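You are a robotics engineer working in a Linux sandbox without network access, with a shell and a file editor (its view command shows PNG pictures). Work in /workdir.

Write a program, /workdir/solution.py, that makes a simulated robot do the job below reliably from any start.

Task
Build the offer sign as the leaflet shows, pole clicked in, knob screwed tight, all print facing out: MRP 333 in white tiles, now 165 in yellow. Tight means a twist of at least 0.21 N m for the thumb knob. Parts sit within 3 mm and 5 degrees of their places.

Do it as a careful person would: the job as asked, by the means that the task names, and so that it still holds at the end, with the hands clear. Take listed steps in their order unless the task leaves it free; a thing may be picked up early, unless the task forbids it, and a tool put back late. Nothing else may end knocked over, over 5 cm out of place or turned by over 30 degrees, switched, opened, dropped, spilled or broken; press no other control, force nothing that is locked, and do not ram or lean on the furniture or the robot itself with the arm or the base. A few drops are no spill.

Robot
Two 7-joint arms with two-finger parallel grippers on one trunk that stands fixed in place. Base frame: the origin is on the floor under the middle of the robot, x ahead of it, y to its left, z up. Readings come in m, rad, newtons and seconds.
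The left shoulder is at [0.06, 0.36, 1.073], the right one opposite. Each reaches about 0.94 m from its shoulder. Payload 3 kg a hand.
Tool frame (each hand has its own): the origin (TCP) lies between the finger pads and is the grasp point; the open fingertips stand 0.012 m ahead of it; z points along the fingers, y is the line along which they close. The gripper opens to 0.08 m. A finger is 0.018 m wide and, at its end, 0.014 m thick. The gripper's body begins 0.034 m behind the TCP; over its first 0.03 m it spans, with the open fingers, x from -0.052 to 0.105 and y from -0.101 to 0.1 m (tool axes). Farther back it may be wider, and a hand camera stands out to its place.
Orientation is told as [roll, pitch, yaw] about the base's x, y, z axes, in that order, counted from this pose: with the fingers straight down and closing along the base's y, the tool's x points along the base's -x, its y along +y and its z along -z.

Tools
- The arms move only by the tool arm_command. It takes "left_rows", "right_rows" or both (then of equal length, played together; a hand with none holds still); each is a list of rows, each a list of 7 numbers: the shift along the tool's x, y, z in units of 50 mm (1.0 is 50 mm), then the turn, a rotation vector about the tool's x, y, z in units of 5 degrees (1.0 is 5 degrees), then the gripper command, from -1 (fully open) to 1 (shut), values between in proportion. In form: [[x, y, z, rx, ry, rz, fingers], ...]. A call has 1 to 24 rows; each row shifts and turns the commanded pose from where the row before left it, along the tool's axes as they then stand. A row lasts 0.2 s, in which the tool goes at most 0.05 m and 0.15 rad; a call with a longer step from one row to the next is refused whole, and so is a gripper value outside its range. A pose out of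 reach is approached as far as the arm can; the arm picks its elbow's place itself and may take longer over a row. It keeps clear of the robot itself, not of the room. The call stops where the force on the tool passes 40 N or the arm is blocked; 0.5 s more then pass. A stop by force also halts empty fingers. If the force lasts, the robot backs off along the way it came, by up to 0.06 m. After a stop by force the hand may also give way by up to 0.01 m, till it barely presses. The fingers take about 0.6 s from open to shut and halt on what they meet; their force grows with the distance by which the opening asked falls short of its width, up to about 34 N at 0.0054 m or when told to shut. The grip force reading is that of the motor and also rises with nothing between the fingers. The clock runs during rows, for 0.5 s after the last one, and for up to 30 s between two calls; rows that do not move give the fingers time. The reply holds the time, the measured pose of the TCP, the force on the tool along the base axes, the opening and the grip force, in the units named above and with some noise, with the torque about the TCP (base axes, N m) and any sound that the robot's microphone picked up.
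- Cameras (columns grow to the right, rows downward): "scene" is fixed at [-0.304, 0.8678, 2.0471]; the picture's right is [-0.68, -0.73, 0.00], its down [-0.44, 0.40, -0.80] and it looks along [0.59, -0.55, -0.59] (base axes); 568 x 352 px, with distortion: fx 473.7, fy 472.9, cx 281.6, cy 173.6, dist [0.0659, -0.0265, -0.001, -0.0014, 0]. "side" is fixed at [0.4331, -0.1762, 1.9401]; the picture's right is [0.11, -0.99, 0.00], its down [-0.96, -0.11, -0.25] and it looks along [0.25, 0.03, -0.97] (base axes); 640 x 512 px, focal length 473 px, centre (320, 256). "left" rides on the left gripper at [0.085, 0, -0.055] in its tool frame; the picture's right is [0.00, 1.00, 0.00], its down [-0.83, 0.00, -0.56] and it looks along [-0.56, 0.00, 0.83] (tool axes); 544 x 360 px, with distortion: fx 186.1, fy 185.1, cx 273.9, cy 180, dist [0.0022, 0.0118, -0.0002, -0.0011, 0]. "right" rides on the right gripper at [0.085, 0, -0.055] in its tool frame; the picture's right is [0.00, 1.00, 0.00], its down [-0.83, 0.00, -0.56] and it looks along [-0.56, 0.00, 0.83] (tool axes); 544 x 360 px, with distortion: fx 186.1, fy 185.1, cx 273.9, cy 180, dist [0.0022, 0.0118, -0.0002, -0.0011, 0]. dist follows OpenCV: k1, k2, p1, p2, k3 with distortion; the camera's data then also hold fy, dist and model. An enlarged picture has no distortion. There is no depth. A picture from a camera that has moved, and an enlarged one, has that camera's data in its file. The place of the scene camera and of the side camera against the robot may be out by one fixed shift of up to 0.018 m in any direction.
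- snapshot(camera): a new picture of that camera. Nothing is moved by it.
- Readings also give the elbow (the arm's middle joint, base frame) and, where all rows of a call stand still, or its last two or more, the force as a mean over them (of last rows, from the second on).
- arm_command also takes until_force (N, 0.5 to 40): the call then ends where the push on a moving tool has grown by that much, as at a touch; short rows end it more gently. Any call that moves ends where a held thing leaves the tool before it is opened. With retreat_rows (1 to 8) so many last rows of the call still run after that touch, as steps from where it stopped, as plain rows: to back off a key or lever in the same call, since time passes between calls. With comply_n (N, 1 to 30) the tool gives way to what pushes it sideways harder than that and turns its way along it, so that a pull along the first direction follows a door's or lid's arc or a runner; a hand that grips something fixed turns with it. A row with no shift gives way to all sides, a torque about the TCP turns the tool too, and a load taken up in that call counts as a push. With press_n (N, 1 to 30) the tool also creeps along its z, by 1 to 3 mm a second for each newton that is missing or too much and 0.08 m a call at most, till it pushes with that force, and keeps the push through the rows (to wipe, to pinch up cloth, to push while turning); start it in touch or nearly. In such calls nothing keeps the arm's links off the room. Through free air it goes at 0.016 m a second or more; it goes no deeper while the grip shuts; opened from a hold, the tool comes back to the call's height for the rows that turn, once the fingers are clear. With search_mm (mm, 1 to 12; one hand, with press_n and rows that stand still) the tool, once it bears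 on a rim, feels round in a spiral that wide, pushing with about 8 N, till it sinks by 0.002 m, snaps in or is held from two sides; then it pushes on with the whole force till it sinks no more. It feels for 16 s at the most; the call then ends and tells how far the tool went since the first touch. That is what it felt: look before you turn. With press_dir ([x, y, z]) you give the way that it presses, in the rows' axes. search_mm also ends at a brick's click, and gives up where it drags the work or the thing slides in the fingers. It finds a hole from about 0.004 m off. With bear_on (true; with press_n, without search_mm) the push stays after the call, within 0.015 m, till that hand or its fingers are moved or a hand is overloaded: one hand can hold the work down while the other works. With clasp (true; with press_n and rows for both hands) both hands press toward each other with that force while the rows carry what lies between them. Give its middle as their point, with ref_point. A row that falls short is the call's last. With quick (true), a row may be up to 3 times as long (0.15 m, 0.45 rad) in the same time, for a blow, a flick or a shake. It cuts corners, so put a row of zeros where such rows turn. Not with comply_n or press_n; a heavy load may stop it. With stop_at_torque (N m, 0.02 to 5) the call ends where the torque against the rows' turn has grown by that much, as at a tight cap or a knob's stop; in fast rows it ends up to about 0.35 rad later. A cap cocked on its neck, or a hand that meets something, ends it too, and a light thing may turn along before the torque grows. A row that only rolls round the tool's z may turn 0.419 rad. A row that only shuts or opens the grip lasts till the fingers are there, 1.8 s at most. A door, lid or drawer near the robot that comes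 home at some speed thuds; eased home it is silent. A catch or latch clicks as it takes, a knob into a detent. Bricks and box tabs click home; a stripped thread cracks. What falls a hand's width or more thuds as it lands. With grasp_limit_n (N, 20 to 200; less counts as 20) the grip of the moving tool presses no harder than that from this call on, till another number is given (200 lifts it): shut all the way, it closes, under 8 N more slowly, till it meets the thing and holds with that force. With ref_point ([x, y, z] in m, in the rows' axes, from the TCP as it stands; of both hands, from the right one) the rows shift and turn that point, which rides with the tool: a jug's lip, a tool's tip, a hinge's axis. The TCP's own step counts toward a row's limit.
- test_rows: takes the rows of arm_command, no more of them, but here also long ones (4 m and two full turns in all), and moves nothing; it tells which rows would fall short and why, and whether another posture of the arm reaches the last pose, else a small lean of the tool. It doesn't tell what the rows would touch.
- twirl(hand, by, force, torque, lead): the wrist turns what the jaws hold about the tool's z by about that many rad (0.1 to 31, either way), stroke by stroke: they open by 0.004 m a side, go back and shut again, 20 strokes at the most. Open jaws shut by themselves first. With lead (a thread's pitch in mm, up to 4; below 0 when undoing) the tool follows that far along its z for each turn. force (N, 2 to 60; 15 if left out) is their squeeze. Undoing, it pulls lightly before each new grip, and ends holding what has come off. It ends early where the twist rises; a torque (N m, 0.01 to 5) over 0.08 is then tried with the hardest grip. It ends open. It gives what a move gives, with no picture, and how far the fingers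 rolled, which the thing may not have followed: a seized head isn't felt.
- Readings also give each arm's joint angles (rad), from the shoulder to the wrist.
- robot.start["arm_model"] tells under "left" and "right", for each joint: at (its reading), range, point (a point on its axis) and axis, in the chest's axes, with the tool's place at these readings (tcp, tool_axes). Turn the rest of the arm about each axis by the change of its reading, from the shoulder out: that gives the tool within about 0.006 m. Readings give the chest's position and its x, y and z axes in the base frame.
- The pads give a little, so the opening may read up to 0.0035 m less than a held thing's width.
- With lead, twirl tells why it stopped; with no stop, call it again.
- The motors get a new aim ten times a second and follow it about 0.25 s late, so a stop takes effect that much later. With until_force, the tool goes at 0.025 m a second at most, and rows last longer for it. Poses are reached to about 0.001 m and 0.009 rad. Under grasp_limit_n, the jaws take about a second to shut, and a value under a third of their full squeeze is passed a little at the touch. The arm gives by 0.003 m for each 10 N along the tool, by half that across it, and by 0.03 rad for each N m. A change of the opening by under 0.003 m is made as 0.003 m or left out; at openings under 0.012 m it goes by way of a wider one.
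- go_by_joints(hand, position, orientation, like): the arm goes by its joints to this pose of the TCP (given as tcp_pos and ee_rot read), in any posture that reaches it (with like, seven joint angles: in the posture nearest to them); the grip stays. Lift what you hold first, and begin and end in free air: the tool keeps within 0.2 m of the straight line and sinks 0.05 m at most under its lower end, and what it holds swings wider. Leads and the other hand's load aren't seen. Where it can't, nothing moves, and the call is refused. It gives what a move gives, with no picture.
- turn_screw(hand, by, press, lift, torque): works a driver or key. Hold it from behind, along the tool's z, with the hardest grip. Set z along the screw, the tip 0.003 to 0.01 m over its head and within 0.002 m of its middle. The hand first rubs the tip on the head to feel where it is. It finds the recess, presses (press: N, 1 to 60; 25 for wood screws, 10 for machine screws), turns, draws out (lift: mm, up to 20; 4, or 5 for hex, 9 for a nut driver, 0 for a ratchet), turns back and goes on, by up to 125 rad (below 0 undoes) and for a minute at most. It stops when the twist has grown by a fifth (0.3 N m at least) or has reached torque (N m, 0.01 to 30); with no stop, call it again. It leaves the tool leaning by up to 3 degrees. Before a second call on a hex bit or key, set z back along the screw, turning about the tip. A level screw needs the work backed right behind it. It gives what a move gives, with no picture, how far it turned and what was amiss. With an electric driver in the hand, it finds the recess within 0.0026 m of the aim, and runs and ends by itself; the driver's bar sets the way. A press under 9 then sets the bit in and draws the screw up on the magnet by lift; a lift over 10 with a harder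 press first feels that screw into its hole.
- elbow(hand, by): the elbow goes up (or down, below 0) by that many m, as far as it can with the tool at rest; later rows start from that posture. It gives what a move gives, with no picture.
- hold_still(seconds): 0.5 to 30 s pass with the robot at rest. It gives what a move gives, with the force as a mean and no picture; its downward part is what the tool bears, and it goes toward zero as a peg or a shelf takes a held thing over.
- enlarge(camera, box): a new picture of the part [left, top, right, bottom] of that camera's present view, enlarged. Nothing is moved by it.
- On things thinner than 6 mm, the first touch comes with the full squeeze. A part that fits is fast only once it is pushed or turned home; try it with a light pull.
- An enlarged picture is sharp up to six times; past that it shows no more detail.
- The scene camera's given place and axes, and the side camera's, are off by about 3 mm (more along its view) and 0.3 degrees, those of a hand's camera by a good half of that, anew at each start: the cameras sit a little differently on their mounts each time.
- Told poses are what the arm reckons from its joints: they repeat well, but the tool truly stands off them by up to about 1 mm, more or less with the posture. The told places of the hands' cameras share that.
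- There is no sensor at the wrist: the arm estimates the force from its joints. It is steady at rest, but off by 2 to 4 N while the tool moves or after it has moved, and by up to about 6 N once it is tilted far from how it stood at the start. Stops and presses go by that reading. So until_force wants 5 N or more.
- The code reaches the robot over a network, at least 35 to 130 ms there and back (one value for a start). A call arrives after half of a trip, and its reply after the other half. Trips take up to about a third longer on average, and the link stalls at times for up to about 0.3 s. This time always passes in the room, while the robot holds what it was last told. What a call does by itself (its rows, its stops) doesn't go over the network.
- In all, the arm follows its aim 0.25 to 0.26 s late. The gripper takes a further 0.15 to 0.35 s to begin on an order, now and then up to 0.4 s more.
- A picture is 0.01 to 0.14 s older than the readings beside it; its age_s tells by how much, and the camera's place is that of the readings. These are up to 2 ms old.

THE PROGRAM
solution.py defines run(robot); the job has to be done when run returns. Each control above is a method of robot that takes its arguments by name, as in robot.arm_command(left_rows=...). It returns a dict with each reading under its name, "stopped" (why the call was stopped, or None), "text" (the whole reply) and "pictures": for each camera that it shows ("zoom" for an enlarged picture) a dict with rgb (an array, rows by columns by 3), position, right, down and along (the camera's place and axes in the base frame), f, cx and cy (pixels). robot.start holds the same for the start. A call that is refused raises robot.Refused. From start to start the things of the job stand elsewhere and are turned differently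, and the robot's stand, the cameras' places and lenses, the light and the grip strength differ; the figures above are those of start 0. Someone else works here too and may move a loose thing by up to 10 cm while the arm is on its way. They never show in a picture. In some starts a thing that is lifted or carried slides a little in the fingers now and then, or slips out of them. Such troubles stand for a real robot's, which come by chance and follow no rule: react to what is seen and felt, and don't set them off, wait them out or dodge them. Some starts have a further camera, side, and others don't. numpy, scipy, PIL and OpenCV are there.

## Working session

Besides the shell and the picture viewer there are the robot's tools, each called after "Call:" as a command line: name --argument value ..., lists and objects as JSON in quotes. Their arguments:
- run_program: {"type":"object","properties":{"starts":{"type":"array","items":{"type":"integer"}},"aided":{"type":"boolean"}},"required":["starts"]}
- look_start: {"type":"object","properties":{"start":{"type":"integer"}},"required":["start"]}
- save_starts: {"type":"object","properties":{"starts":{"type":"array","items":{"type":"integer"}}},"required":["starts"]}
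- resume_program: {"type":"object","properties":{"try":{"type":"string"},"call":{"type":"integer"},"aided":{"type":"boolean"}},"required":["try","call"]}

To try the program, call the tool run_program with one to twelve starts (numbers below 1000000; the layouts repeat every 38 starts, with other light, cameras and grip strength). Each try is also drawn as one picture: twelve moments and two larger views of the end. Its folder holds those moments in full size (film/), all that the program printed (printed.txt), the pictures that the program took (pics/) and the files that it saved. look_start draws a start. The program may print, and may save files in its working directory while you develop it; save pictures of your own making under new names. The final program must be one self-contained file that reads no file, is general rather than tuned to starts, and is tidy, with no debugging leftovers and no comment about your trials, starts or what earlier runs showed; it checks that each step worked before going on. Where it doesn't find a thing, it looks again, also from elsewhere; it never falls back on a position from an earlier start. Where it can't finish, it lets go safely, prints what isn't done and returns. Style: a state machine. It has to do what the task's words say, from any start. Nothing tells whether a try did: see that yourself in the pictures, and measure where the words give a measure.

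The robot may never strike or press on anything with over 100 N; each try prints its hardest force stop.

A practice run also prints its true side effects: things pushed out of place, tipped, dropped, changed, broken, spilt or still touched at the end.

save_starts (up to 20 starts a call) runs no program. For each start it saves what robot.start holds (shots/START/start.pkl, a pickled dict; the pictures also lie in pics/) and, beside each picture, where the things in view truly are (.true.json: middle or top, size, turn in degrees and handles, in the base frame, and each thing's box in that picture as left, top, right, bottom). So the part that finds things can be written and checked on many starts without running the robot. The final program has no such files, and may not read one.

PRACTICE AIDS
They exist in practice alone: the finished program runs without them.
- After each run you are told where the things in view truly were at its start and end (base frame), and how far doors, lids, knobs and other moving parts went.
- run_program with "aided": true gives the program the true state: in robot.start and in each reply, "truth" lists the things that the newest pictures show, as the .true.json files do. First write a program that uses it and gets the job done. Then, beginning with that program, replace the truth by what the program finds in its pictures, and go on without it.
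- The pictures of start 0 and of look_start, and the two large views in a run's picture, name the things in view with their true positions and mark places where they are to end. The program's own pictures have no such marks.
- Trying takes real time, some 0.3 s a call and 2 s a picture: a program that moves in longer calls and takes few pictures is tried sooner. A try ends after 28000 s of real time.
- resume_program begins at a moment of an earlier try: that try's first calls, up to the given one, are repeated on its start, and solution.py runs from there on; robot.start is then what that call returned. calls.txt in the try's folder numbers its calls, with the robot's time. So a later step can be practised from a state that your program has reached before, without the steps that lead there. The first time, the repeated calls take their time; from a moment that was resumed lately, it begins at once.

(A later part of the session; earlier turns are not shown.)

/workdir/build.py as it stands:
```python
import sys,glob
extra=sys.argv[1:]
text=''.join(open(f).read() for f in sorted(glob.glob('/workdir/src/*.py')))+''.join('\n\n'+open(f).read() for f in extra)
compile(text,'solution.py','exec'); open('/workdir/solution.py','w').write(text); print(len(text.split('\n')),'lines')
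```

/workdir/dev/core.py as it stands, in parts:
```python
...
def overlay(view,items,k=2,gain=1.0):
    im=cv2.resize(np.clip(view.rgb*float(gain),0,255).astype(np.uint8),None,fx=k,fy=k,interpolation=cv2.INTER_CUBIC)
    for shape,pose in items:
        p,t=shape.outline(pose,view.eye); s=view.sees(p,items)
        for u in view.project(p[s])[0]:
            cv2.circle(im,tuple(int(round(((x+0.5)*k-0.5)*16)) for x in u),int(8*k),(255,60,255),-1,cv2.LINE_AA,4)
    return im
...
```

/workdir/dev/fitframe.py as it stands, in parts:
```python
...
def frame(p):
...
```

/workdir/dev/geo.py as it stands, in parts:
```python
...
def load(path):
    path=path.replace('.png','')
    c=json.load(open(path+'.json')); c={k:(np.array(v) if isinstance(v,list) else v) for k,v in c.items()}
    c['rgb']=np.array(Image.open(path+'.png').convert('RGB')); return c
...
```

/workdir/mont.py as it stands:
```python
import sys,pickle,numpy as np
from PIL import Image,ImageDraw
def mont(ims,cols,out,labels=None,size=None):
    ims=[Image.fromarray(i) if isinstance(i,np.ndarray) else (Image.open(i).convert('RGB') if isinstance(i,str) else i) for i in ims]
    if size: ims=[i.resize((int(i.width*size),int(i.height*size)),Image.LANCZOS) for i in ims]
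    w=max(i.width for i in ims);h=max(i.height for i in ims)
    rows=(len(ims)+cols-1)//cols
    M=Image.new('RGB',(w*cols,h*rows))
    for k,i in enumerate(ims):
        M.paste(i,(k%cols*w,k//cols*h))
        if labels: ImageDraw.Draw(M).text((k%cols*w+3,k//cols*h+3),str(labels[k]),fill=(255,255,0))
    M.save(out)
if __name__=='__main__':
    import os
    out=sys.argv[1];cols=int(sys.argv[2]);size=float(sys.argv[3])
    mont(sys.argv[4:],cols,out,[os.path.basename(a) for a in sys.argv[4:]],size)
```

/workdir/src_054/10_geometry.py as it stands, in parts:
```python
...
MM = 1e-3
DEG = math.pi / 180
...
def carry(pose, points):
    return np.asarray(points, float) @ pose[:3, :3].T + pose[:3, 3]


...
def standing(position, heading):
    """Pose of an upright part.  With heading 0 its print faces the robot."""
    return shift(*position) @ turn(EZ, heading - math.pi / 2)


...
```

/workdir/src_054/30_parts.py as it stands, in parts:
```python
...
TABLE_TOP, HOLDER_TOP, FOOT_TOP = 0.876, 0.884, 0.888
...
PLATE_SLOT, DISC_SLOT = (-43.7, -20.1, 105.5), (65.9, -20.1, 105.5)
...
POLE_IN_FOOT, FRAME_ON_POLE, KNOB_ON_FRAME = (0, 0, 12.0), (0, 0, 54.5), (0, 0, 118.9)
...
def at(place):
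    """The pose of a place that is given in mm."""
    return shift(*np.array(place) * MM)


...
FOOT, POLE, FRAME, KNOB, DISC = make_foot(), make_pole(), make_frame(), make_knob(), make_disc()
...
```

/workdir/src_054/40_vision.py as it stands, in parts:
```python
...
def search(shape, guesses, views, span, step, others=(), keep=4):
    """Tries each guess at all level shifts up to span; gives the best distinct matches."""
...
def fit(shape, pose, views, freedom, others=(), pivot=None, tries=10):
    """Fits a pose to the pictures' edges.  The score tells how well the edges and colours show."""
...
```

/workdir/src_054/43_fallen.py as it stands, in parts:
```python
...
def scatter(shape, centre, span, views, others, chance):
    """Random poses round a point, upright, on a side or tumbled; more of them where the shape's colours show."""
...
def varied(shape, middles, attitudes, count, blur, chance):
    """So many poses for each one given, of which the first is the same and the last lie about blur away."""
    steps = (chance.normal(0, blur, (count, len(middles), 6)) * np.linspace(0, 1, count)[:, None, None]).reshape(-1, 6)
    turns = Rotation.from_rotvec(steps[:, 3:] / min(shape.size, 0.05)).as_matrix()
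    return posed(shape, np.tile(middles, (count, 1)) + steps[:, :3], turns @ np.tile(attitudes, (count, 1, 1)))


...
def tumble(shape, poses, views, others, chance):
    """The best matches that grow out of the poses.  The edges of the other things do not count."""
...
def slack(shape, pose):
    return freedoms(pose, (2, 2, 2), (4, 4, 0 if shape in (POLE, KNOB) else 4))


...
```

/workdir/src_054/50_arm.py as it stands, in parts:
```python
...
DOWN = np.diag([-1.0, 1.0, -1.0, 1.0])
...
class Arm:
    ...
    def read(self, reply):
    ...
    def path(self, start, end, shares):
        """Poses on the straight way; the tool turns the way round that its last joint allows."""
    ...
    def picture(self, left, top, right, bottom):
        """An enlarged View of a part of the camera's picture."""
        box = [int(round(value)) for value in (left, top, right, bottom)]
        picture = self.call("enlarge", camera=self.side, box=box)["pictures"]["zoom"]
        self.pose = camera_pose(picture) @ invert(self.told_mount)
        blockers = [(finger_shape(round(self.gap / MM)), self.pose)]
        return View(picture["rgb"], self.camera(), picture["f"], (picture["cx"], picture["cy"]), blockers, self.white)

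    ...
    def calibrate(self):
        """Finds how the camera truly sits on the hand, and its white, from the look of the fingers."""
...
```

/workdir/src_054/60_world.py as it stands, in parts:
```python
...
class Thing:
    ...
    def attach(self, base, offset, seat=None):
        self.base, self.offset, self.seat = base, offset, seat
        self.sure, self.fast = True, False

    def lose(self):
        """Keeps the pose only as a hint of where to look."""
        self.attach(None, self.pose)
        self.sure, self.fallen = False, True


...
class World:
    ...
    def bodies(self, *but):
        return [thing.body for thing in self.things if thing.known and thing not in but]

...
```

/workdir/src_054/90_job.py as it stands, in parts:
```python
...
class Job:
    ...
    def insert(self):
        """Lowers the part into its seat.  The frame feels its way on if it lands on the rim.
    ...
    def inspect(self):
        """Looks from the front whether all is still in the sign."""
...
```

```bash
cd /workdir && cat > v/d284.py <<'E'
import sys,time; sys.path.insert(0,'/workdir')
exec(open('/workdir/dev/core.py').read())
from mont import mont
R='/workdir/runs/054_start284/pics/%03d_zoom'
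rack=standing((0.63,0.385,TABLE_TOP),0) if False else None
print([ (k,v) for k,v in json.load(open(R%608+'.json')).items()])
# world
class FR:
    Refused=Exception
    start=pickle.load(open('/workdir/shots/18/start.pkl','rb'))
job=Job(FR()); w=job.world
import inspect
print(inspect.getsource(standing) if False else '')
st=standing((0.63,0.385,TABLE_TOP),0.0); print(st)
E
python3 v/d284.py; grep -n -A8 "def standing\|def heading_of" src/10_geometry.py; ls runs | tail -30 | tr '\n' ' '; ls -d runs/*start246 runs/*start94 runs/*start56
```

```text
[('position', [0.6067, -0.1737, 1.08]), ('right', [-0.0002, 1.0, -0.0]), ('down', [0.8803, 0.0002, 0.4744]), ('along', [0.4744, 0.0, -0.8803]), ('f', 598.6), ('cx', 284.0), ('cy', 306.5), ('age_s', 0.08)]

[[ 0.    1.    0.    0.63]
 [-1.    0.    0.    0.39]
 [ 0.    0.    1.    0.88]
 [ 0.    0.    0.    1.  ]]
79:def standing(position, heading):
80-    """Pose of an upright part.  With heading 0 its print faces the robot."""
81-    return shift(*position) @ turn(EZ, heading - math.pi / 2)
82-
83-
84:def heading_of(pose):
85-    return math.atan2(pose[0, 0], -pose[1, 0])
86-
87-
88-def tilt_of(pose):
89-    return math.acos(min(1.0, max(-1.0, pose[2, 2])))
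90-
91-
92-def righted(pose, pivot):
049_start261 049_start262 049_start263 050_start256 051_start266 051_start267 051_start268 051_start269 051_start270 051_start271 051_start272 051_start273 051_start274 051_start275 051_start276 051_start277 052_start268 053_start268 054_start278 054_start279 054_start280 054_start281 054_start282 054_start283 054_start284 054_start285 054_start286 054_start287 054_start288 054_start289 runs/032_start56
runs/034_start94
runs/047_start246
```

Call:
save_starts --starts '[284,287]'

```text
shots/284: start.pkl, pics/000_scene.true.json, pics/000_right.true.json, pics/000_left.true.json, pics/000_side.true.json
shots/287: start.pkl, pics/000_scene.true.json, pics/000_right.true.json, pics/000_left.true.json, pics/000_side.true.json
```

```bash
cd /workdir && cat > dev/replay.py <<'E'
# views of a clean run, with the hands' cameras calibrated from its own pictures
import sys,time; sys.path.insert(0,'/workdir')
exec(open('/workdir/dev/core.py').read())
from mont import mont
def pic(run,n):
    p=f'/workdir/runs/{run}/pics/{n:03d}_zoom'; c=json.load(open(p+'.json')); c['rgb']=np.array(Image.open(p+'.png').convert('RGB')); return c
def job_for(run):
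    class FR:
        Refused=Exception
        start=pickle.load(open('/workdir/shots/%s/start.pkl'%run.split('start')[1],'rb'))
    job=Job(FR()); n=iter((1,2,3,4))
    for arm in job.arms:
        arm.call=lambda *a,**k:{'pictures':{'zoom':pic(run,next(n))}}
        assert arm.calibrate()
    return job
def view(run,n,arm,gap=0.08):
    arm.call=lambda *a,**k:{'pictures':{'zoom':pic(run,n)}}; arm.gap=gap
    return arm.picture(0,0,1,1)
E
cat > v/d284.py <<'E'
exec(open('/workdir/dev/replay.py').read())
run='054_start284'; job=job_for(run); w=job.world; L,R=job.arms
w.station.pose=w.rack.pose=standing((0.63,0.385,TABLE_TOP),0.0)
w.holder.pose=standing((0.661,-0.207,TABLE_TOP),1*DEG)
w.foot.pose=standing((0.713,0.083,TABLE_TOP),-8*DEG)
w.pole.attach(w.foot,at(POLE_IN_FOOT)); w.frame.attach(w.pole,at(FRAME_ON_POLE)); w.plate.attach(w.frame,at(PLATE_SLOT)); w.disc.lose()
others=w.bodies(w.disc)
def info(m): return '%.2f'%m.score,carry(m.pose,DISC.middle)/MM,'y',m.pose[:3,1],'z',m.pose[:3,2]
far=[view(run,n,R,0) for n in (602,604,606)]
close=[view(run,n,R,0) for n in (608,610,612)]
for seed in range(3):
    ch=np.random.default_rng(seed); t=time.time()
    ms=tumble(DISC,scatter(DISC,np.array([0.65,-0.2,0.9]),0.18,far,others,ch),far,others,ch)
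    for m in ms[:3]: print('far',*info(m))
    pose=ms[0].pose
    poses=varied(DISC,carry(pose,[DISC.middle]),pose[None,:3,:3],12000,15*MM,ch)
    ms=tumble(DISC,poses,close,others,ch)
    for m in ms[:3]: print('close',*info(m))
    m=fit(DISC,ms[0].pose,close,slack(DISC,ms[0].pose)/2,others); print('final',*info(m),time.time()-t)
    if seed==0: mont([overlay(v,[(DISC,pose)],1) for v in far]+[overlay(v,[(DISC,m.pose)],1) for v in close],3,'/workdir/v/m.png')
E
python3 v/d284.py
```

```text
far 0.51 [ 645.96 -174.71  916.07] y [ 1.  0. -0.] z [ 0.01 -0.9   0.43]
far 0.50 [ 646.07 -174.75  915.78] y [ 1.    0.   -0.01] z [ 0.01 -0.91  0.42]
far 0.50 [ 646.03 -174.75  915.87] y [ 1.  0. -0.] z [ 0.01 -0.91  0.42]
close 0.49 [ 645.69 -174.57  916.73] y [ 1.    0.   -0.01] z [ 0.   -0.92  0.4 ]
close 0.48 [ 645.74 -174.58  916.5 ] y [ 1.    0.   -0.01] z [ 0.   -0.92  0.4 ]
final 0.48 [ 645.67 -174.54  916.78] y [ 1.    0.   -0.01] z [ 0.   -0.92  0.39] 11.241822957992554
far 0.51 [ 645.97 -174.74  916.02] y [ 1.  0. -0.] z [ 0.01 -0.91  0.42]
far 0.41 [ 647.67 -174.84  915.79] y [ 1.    0.03 -0.06] z [ 0.05 -0.9   0.42]
close 0.49 [ 645.68 -174.55  916.8 ] y [ 1.    0.   -0.01] z [ 0.   -0.92  0.4 ]
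close 0.48 [ 645.71 -174.59  916.61] y [ 1.    0.   -0.01] z [ 0.   -0.92  0.4 ]
close 0.48 [ 645.75 -174.57  916.45] y [ 1.    0.   -0.01] z [ 0.   -0.92  0.4 ]
final 0.48 [ 645.67 -174.54  916.8 ] y [ 1.    0.   -0.01] z [ 0.   -0.92  0.39] 10.982654571533203
far 0.51 [ 645.99 -174.72  915.98] y [ 1.  0. -0.] z [ 0.01 -0.91  0.42]
far 0.51 [ 646.03 -174.74  915.84] y [ 1.    0.   -0.01] z [ 0.01 -0.91  0.42]
close 0.48 [ 645.67 -174.55  916.81] y [ 1.    0.   -0.01] z [ 0.   -0.92  0.39]
close 0.47 [ 645.92 -174.43  917.08] y [1.   0.01 0.01] z [ 0.   -0.91  0.4 ]
final 0.48 [ 645.67 -174.54  916.81] y [ 1.    0.   -0.01] z [ 0.   -0.92  0.39] 10.480422258377075
```

View /workdir/v/m.png

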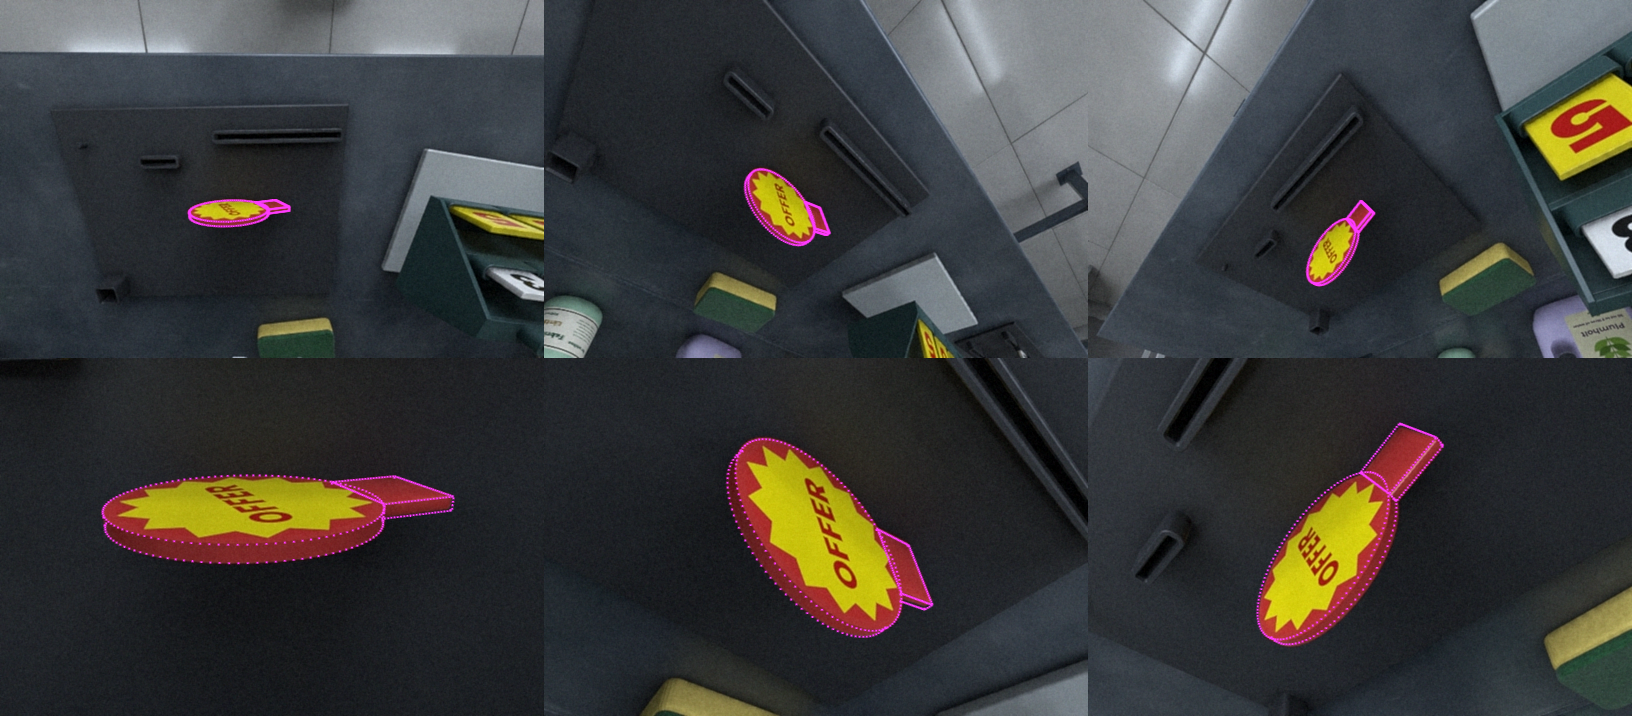

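```bash
cd /workdir && python3 - <<'E'
import glob,re,pickle,numpy as np,collections
rows=collections.defaultdict(list)
for f in sorted(glob.glob('runs/0[345]*/log.txt')):
    name=None
    for l in open(f):
        m=re.search(r' search (.*)$',l)
        if m: name=m.group(1).strip()
        m=re.search(r'tum\d+ close (\d) ([\d.]+) .*? at \[(.*?)\].*err \[(.*?)\]',l)
        if m:
            e=np.linalg.norm([float(x) for x in m.group(4).split()]); rows[name].append((float(m.group(2)),e,f[5:17]))
for k,v in rows.items():
    print(k,'TRUE',sorted(round(s,2) for s,e,f in v if e<5)); print('    FALSE',sorted((round(s,2),int(e),f[:3]) for s,e,f in v if e>=5 and s>.3))
E
```

```text
pole TRUE [0.36, 0.37, 0.37, 0.43, 0.47, 0.47, 0.57, 0.57, 0.57, 0.59, 0.59, 0.59, 0.6, 0.6, 0.6, 0.6, 0.6, 0.6, 0.61, 0.61, 0.61, 0.61, 0.61, 0.62, 0.62, 0.62, 0.62, 0.62, 0.62, 0.63, 0.63, 0.63, 0.63, 0.63, 0.63, 0.63, 0.63, 0.64, 0.64, 0.64, 0.64, 0.65, 0.65, 0.66]
    FALSE [(0.31, 359, '036'), (0.31, 393, '039'), (0.31, 421, '039'), (0.31, 447, '039'), (0.31, 469, '033'), (0.31, 492, '039'), (0.31, 558, '039'), (0.31, 625, '033'), (0.31, 626, '036'), (0.31, 871, '036'), (0.31, 924, '036'), (0.31, 957, '036'), (0.31, 1000, '036'), (0.31, 1040, '036'), (0.31, 1044, '036'), (0.31, 1088, '036'), (0.31, 1159, '044'), (0.32, 200, '036'), (0.32, 244, '036'), (0.32, 287, '043'), (0.32, 317, '036'), (0.32, 328, '036'), (0.32, 389, '039'), (0.32, 869, '036'), (0.32, 952, '036'), (0.32, 979, '036'), (0.32, 1020, '036'), (0.32, 1066, '036'), (0.32, 1082, '036'), (0.32, 1117, '044'), (0.32, 1160, '044'), (0.33, 36, '033'), (0.33, 340, '036'), (0.33, 461, '033'), (0.33, 468, '033'), (0.33, 475, '036'), (0.33, 813, '036'), (0.33, 957, '039'), (0.33, 971, '036'), (0.33, 992, '036'), (0.33, 1024, '036'),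 (0.33, 1111, '036'), (0.34, 209, '036'), (0.34, 244, '036'), (0.34, 244, '036'), (0.34, 277, '036'), (0.34, 341, '033'), (0.34, 479, '036'), (0.34, 593, '033'), (0.34, 963, '036'), (0.34, 1025, '036'), (0.34, 1053, '036'), (0.35, 100, '033'), (0.35, 178, '036'), (0.35, 211, '039'), (0.35, 240, '036'), (0.35, 244, '036'), (0.35, 406, '033'), (0.35, 441, '033'), (0.35, 457, '033'), (0.35, 581, '039'), (0.35, 693, '039'), (0.35, 911, '036'), (0.35, 946, '036'), (0.35, 968, '036'), (0.35, 969, '036'), (0.35, 999, '036'), (0.36, 168, '039'), (0.36, 343, '036'), (0.36, 400, '036'), (0.36, 924, '036'), (0.36, 1040, '036'), (0.36, 1059, '036'), (0.37, 264, '033'), (0.37, 946, '036'), (0.37, 1039, '036'), (0.37, 1040, '036'), (0.38, 676, '033'), (0.38, 1001, '036'), (0.39, 253, '036'), (0.39, 447, '033'), (0.4, 466, '033'), (0.4, 472, '033'), (0.41, 466, '033'), (0.41, 467, '033'), (0.41, 506, '033'), (0.42, 127, '039'), (0.42, 466, '033'), (0.42, 616, '033'), (0.44, 102, '039'), (0.45, 375, '033'), (0.45, 467, '033'), (0.45, 468, '033'), (0.49, 405, '033'), (0.51, 25, '039'), (0.51, 548, '033'), (0.54, 10, '039'), (0.55, 410, '033'), (0.56, 617, '033'), (0.58, 457, '033'), (0.58, 538, '033'), (0.6, 457, '033')]
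white tile TRUE [0.4, 0.42, 0.45, 0.47, 0.48, 0.49, 0.49, 0.5, 0.51, 0.54, 0.54, 0.56, 0.57, 0.58, 0.58, 0.58, 0.59, 0.59, 0.59, 0.6, 0.6, 0.6, 0.61, 0.62, 0.62, 0.63, 0.63, 0.63, 0.63, 0.64, 0.64, 0.64, 0.64, 0.65, 0.65, 0.65, 0.66, 0.67, 0.67, 0.68, 0.68, 0.69, 0.69, 0.69, 0.69, 0.69, 0.69, 0.7, 0.7, 0.7, 0.7, 0.7, 0.7, 0.71, 0.71, 0.71, 0.71, 0.72, 0.72, 0.72, 0.73, 0.73, 0.73, 0.74, 0.74, 0.74, 0.75, 0.8, 0.8, 0.84]
    FALSE [(0.31, 65, '043'), (0.31, 91, '043'), (0.31, 94, '043'), (0.31, 101, '043'), (0.31, 126, '043'), (0.31, 130, '036'), (0.31, 133, '043'), (0.31, 149, '036'), (0.31, 157, '043'), (0.31, 161, '043'), (0.31, 162, '043'), (0.31, 172, '036'), (0.31, 180, '043'), (0.31, 202, '036'), (0.31, 204, '036'), (0.31, 238, '036'), (0.31, 245, '036'), (0.31, 258, '036'), (0.31, 286, '036'), (0.31, 291, '036'), (0.31, 303, '043'), (0.31, 331, '043'), (0.31, 364, '036'), (0.31, 492, '043'), (0.31, 493, '043'), (0.31, 512, '036'), (0.31, 532, '043'), (0.31, 540, '036'), (0.31, 609, '043'), (0.31, 617, '043'), (0.31, 691, '036'), (0.31, 853, '036'), (0.32, 75, '036'), (0.32, 82, '043'), (0.32, 107, '043'), (0.32, 120, '043'), (0.32, 143, '043'), (0.32, 156, '043'), (0.32, 160, '043'), (0.32, 171, '043'), (0.32, 186, '036'), (0.32, 196, '036'), (0.32, 196, '043'), (0.32, 198, '043'), (0.32, 229, '036'), (0.32, 245, '036'), (0.32, 245, '036'), (0.32, 305, '036'), (0.32, 305, '043'), (0.32, 311, '036'), (0.32, 311, '043'), (0.32, 320, '036'), (0.32, 335, '036'), (0.32, 348, '036'), (0.32, 349, '036'), (0.32, 378, '043'), (0.32, 419, '036'), (0.32, 493, '043'), (0.32, 506, '043'), (0.32, 555, '036'), (0.32, 588, '036'), (0.32, 593, '036'), (0.32, 651, '043'), (0.33, 39, '036'), (0.33, 40, '036'), (0.33, 47, '036'), (0.33, 75, '036'), (0.33, 115, '043'), (0.33, 133, '043'),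 (0.33, 148, '033'), (0.33, 152, '043'), (0.33, 153, '043'), (0.33, 154, '043'), (0.33, 154, '043'), (0.33, 193, '043'), (0.33, 232, '043'), (0.33, 233, '036'), (0.33, 248, '036'), (0.33, 280, '043'), (0.33, 324, '036'), (0.33, 342, '036'), (0.33, 539, '036'), (0.33, 566, '043'), (0.33, 587, '043'), (0.34, 90, '043'), (0.34, 106, '043'), (0.34, 109, '043'), (0.34, 128, '043'), (0.34, 129, '043'), (0.34, 151, '043'), (0.34, 165, '043'), (0.34, 178, '043'), (0.34, 201, '043'), (0.34, 290, '043'), (0.34, 301, '043'), (0.34, 374, '036'), (0.34, 543, '043'), (0.34, 572, '043'), (0.34, 592, '036'), (0.34, 649, '043'), (0.34, 680, '036'), (0.35, 36, '043'), (0.35, 74, '036'), (0.35, 84, '043'), (0.35, 95, '043'), (0.35, 100, '036'), (0.35, 119, '043'), (0.35, 125, '043'), (0.35, 132, '043'), (0.35, 140, '033'), (0.35, 156, '033'), (0.35, 199, '043'), (0.35, 253, '036'), (0.35, 291, '036'), (0.35, 593, '036'), (0.36, 74, '036'), (0.36, 97, '043'), (0.36, 106, '043'), (0.36, 133, '043'), (0.36, 166, '043'), (0.36, 176, '043'), (0.36, 181, '036'), (0.36, 198, '043'), (0.36, 214, '043'), (0.36, 252, '043'), (0.36, 266, '036'), (0.36, 270, '043'), (0.36, 304, '036'), (0.36, 652, '036'), (0.37, 127, '043'), (0.37, 162, '043'), (0.37, 164, '043'), (0.37, 202, '043'), (0.37, 252, '043'), (0.37, 562, '043'), (0.37, 638, '036'), (0.37, 811, '036'), (0.38, 75, '036'), (0.38, 106, '036'), (0.38, 129, '043'), (0.38, 168, '043'), (0.38, 203, '043'), (0.38, 253, '043'), (0.39, 17, '043'), (0.39, 37, '043'), (0.39, 49, '036'), (0.39, 93, '036'), (0.39, 131, '043'), (0.39, 133, '043'), (0.39, 134, '043'), (0.39, 181, '036'), (0.39, 224, '036'), (0.39, 301, '036'), (0.39, 426, '036'), (0.4, 41, '043'), (0.4, 78, '036'), (0.4, 120, '043'), (0.4, 122, '043'), (0.4, 166, '043'), (0.4, 201, '036'),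 (0.4, 212, '043'), (0.41, 112, '036'), (0.41, 132, '043'), (0.41, 179, '033'), (0.42, 7, '036'), (0.42, 100, '036'), (0.42, 143, '043'), (0.42, 544, '043'), (0.42, 560, '036'), (0.43, 68, '036'), (0.44, 7, '036'), (0.44, 76, '036'), (0.44, 200, '036'), (0.45, 78, '036'), (0.45, 195, '036'), (0.47, 208, '036'), (0.49, 132, '036'), (0.49, 201, '036'), (0.5, 169, '033'), (0.52, 27, '043'), (0.52, 170, '033'), (0.53, 68, '036'), (0.53, 131, '036'), (0.53, 131, '036'), (0.53, 171, '033'), (0.55, 171, '033'), (0.56, 171, '033'), (0.57, 186, '033'), (0.58, 187, '033'), (0.61, 174, '033'), (0.63, 172, '033'), (0.67, 172, '033'), (0.68, 180, '033'), (0.72, 174, '033')]
yellow tile TRUE [0.32, 0.36, 0.39, 0.42, 0.46, 0.46, 0.47, 0.49, 0.5, 0.5, 0.52, 0.52, 0.53, 0.56, 0.57, 0.57, 0.58, 0.58, 0.58, 0.58, 0.59, 0.59, 0.59, 0.6, 0.6, 0.61, 0.61, 0.62, 0.62, 0.63, 0.63, 0.64, 0.64, 0.64, 0.65, 0.65, 0.66, 0.66, 0.67, 0.67, 0.68, 0.7, 0.71, 0.71, 0.74, 0.75, 0.77, 0.78, 0.78, 0.79, 0.79, 0.79, 0.81, 0.81, 0.82, 0.82, 0.82, 0.82, 0.84, 0.84, 0.86]
    FALSE [(0.32, 14, '043'), (0.37, 12, '043'), (0.5, 6, '033'), (0.57, 11, '043')]
disc TRUE [0.51, 0.55, 0.58, 0.65, 0.68]
    FALSE [(0.35, 435, '043'), (0.36, 18, '043')]
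frame TRUE [0.36, 0.37, 0.43, 0.43, 0.44, 0.45, 0.48, 0.5, 0.51, 0.53, 0.57]
    FALSE [(0.31, 845, '047'), (0.31, 984, '047'), (0.32, 843, '047'), (0.32, 847, '047'), (0.33, 842, '047'), (0.33, 850, '047'), (0.36, 990, '047'), (0.37, 848, '047'), (0.38, 841, '047')]
name plate TRUE [0.34, 0.62, 0.66, 0.66, 0.67, 0.68, 0.68, 0.69, 0.73, 0.73, 0.73, 0.74, 0.75, 0.76, 0.76, 0.78, 0.79, 0.8]
    FALSE [(0.32, 748, '043'), (0.34, 1186, '033'), (0.37, 747, '043'), (0.37, 748, '043'), (0.37, 748, '043'), (0.39, 780, '043'), (0.41, 769, '043'), (0.62, 760, '043'), (0.64, 760, '043')]
knob TRUE [0.5, 0.5, 0.52]
    FALSE [(0.31, 360, '036'), (0.31, 994, '043'), (0.31, 997, '043'), (0.31, 1010, '043'), (0.31, 1029, '043'), (0.31, 1041, '043'), (0.31, 1142, '043'), (0.32, 105, '049'), (0.32, 383, '034'), (0.32, 481, '034'), (0.32, 1084, '043'), (0.32, 1099, '043'), (0.33, 470, '034'), (0.33, 506, '036'), (0.33, 1089, '043'), (0.34, 381, '034'), (0.34, 461, '034'), (0.34, 464, '034'), (0.34, 468, '036'), (0.34, 481, '034'), (0.34, 968, '043'), (0.34, 968, '043'), (0.34, 974, '043'), (0.34, 991, '043'), (0.34, 992, '043'), (0.34, 1043, '043'), (0.35, 465, '034'), (0.35, 511, '036'), (0.35, 583, '036'), (0.35, 940, '043'), (0.35, 962, '043'), (0.36, 497, '036'), (0.36, 1051, '043'), (0.36, 1066, '043'), (0.36, 1149, '043'), (0.37, 375, '034'), (0.38, 1042, '043'), (0.38, 1072, '043'), (0.38, 1077, '043'), (0.39, 179, '049'), (0.39, 463, '034'), (0.39, 982, '043'), (0.39, 991, '043'), (0.39, 1075, '043'), (0.41, 888, '043'), (0.42, 1041, '043'), (0.44, 140, '049'), (0.45, 999, '043'), (0.45, 1035, '043'), (0.54, 1032, '043'), (0.56, 186, '049'), (0.58, 1064, '043'), (0.61, 199, '049'), (0.64, 195, '049'), (0.65, 196, '049'), (0.67, 195, '049'), (0.68, 192, '049'), (0.71, 202, '049')]
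```

```bash
cd /workdir && cat > dev/_p.py <<'E'
def run(robot):
    def show(tag, r):
        print(tag, r.get('time'), r.get('stopped'), r['right_tcp_pos'], r['right_wrist_force'], r['right_finger_gap'], [l for l in r.get('text','').split('\n') if l.startswith('heard')],
              [(t['name'], t['centre']) for t in r.get('truth') or [] if t['name'] in ('sign foot', 'sign pole')])
    show('start', robot.start)
    r = robot.start
    R = Rotation.from_euler("xyz", r["right_ee_rot"]).as_matrix() @ DOWN[:3, :3]
    step = R.T @ np.array([0, 0, -0.044 / 18]) / 0.05
    r = robot.arm_command(right_rows=[[*step.tolist(), 0, 0, 0, 1]] * 18, until_force=12)
    show('insert', r); print(r['text'])
    s = robot.snapshot(camera='left'); show('snap', {**r, **s})
    show('hold', robot.hold_still(seconds=0.5))
    s = robot.snapshot(camera='left'); show('snap', {**r, **s})
E
python3 build.py dev/_p.py
```

```text
2931 lines
```

Call:
resume_program --try "054_start287" --call 74 --aided true

```text
start 287: the program ran to its end; ended at 137 s after 4 calls; force stops 0; side effects: sg pole is still touched; picture: runs/056_start287/film.png
truly, at the start (base frame, m): sign foot middle [0.67, -0.077, 0.9], turned -89.0 degrees; sign frame middle [0.664, -0.303, 0.944], turned -90.0 degrees; name plate middle [0.545, -0.255, 0.906], turned -90.0 degrees; offer disc middle [0.565, -0.365, 0.929], turned -90.0 degrees; white number three tile middle [0.552, 0.349, 0.905], turned -90.0 degrees; white number three tile middle [0.552, 0.235, 0.905], turned -90.0 degrees; white number three tile middle [0.552, 0.121, 0.905], turned -90.0 degrees; yellow number one tile middle [0.608, 0.235, 0.914], turned -90.0 degrees; yellow number six tile middle [0.608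, 0.121, 0.914], turned -90.0 degrees; yellow number five tile middle [0.608, 0.349, 0.914], turned -90.0 degrees; sign pole middle [0.7, -0.443, 0.974], turned -90.0 degrees; thumb knob middle [0.806, -0.387, 0.888], turned -6.0 degrees; yellow number eight tile middle [0.608, 0.178, 0.914], turned -90.0 degrees; price card middle [0.866, 0.339, 1.214], turned -90.0 degrees; white number two tile middle [0.552, 0.178, 0.905], turned -90.0 degrees; yellow number seven tile middle [0.608, 0.292, 0.914], turned -90.0 degrees
truly, at the end (base frame, m): sign foot middle [0.67, -0.077, 0.9], turned -89.0 degrees; sign frame middle [0.664, -0.303, 0.944], turned -90.0 degrees; name plate middle [0.545, -0.255, 0.906], turned -90.0 degrees; offer disc middle [0.565, -0.365, 0.929], turned -90.0 degrees; white number three tile middle [0.552, 0.349, 0.905], turned -90.0 degrees; white number three tile middle [0.552, 0.235, 0.905], turned -90.0 degrees; white number three tile middle [0.552, 0.121, 0.905], turned -90.0 degrees; yellow number one tile middle [0.608, 0.235, 0.914], turned -90.0 degrees; yellow number six tile middle [0.608, 0.121, 0.914], turned -90.0 degrees; yellow number five tile middle [0.608, 0.349, 0.914], turned -90.0 degrees; sign pole middle [0.711, -0.076, 0.979], turned 1.0 degrees; thumb knob middle [0.806, -0.387, 0.888], turned -6.0 degrees; yellow number eight tile middle [0.608, 0.178, 0.914], turned -90.0 degrees; white number two tile middle [0.552, 0.178, 0.905], turned -90.0 degrees; floor cleaner cap middle [0.947, -0.197, 1.115], turned -98.0 degrees; sponge middle [0.785, -0.26, 0.892]
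truly, parts that move: spray bottle trigger turns from 0 (shut) to 20 (open) degrees: -0 at the start, -0 to -0 on the way, -0 at the end
start 133.0 None [0.71, -0.0754, 1.0854] [0.3, -1.1, -0.8] 0.016 [] [('sign foot', [0.67, -0.077, 0.9]), ('sign pole', [0.71, -0.076, 1.018])]
insert 135.4 stopped in row 9 (right hand): the force on the tool changed by as much as was asked; the commanded pose now lies on the row's line, as far along as the tool got [0.7109, -0.0753, 1.0747] [4.3, 1.2, -1.2] 0.0044 ['heard: snap'] [('sign foot', [0.67, -0.077, 0.9]), ('sign pole', [0.711, -0.076, 0.979])]
time: 135.4
left_tcp_pos: [0.6053, 0.0448, 1.1221]
left_ee_rot: [0.002, -0.906, -0.853]
left_wrist_force: [0.4, -0.6, 1.7]
left_torque: [0.24, 0.09, -0.15]
left_finger_gap: 0.0799
left_grip_force: 0.1
left_joint angles: [0.956, -0.017, -0.368, 2.197, 1.229, 0.216, -1.395]
left_elbow: [0.1259, 0.3192, 1.39]
right_tcp_pos: [0.7109, -0.0753, 1.0747]
right_ee_rot: [-0.009, -0.007, 1.59]
right_wrist_force: [4.3, 1.2, -1.2]
right_torque: [0.07, -0.06, -0.06]
right_finger_gap: 0.0044
right_grip_force: 41.0
right_joint angles: [0.412, 0.518, -0.002, 1.33, 0.005, 1.283, -1.18]
right_elbow: [0.2689, -0.2691, 1.3071]
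right joints allow a turn about the tool's z of: [3.491, -2.618]
chest position: [0.0002, 0.0, 1.073]
chest axes: [[1.0, 0.0, -0.0001], [0.0, 1.0, 0.0], [0.0001, 0.0, 1.0]]
heard: snap
stopped in row 9 (right hand): the force on the tool changed by as much as was asked; the commanded pose now lies on the row's line, as far along as the tool got
snap 135.4 None [0.7109, -0.0753, 1.0747] [4.3, 1.2, -1.2] 0.0044 [] [('sign foot', [0.67, -0.077, 0.9]), ('sign pole', [0.711, -0.076, 0.979])]
hold 136.6 None [0.711, -0.0754, 1.0747] [4.2, 1.3, -0.9] 0.0044 [] [('sign foot', [0.67, -0.077, 0.9]), ('sign pole', [0.711, -0.076, 0.979])]
snap 135.4 None [0.7109, -0.0753, 1.0747] [4.3, 1.2, -1.2] 0.0044 [] [('sign foot', [0.67, -0.077, 0.9]), ('sign pole', [0.711, -0.076, 0.979])]
```

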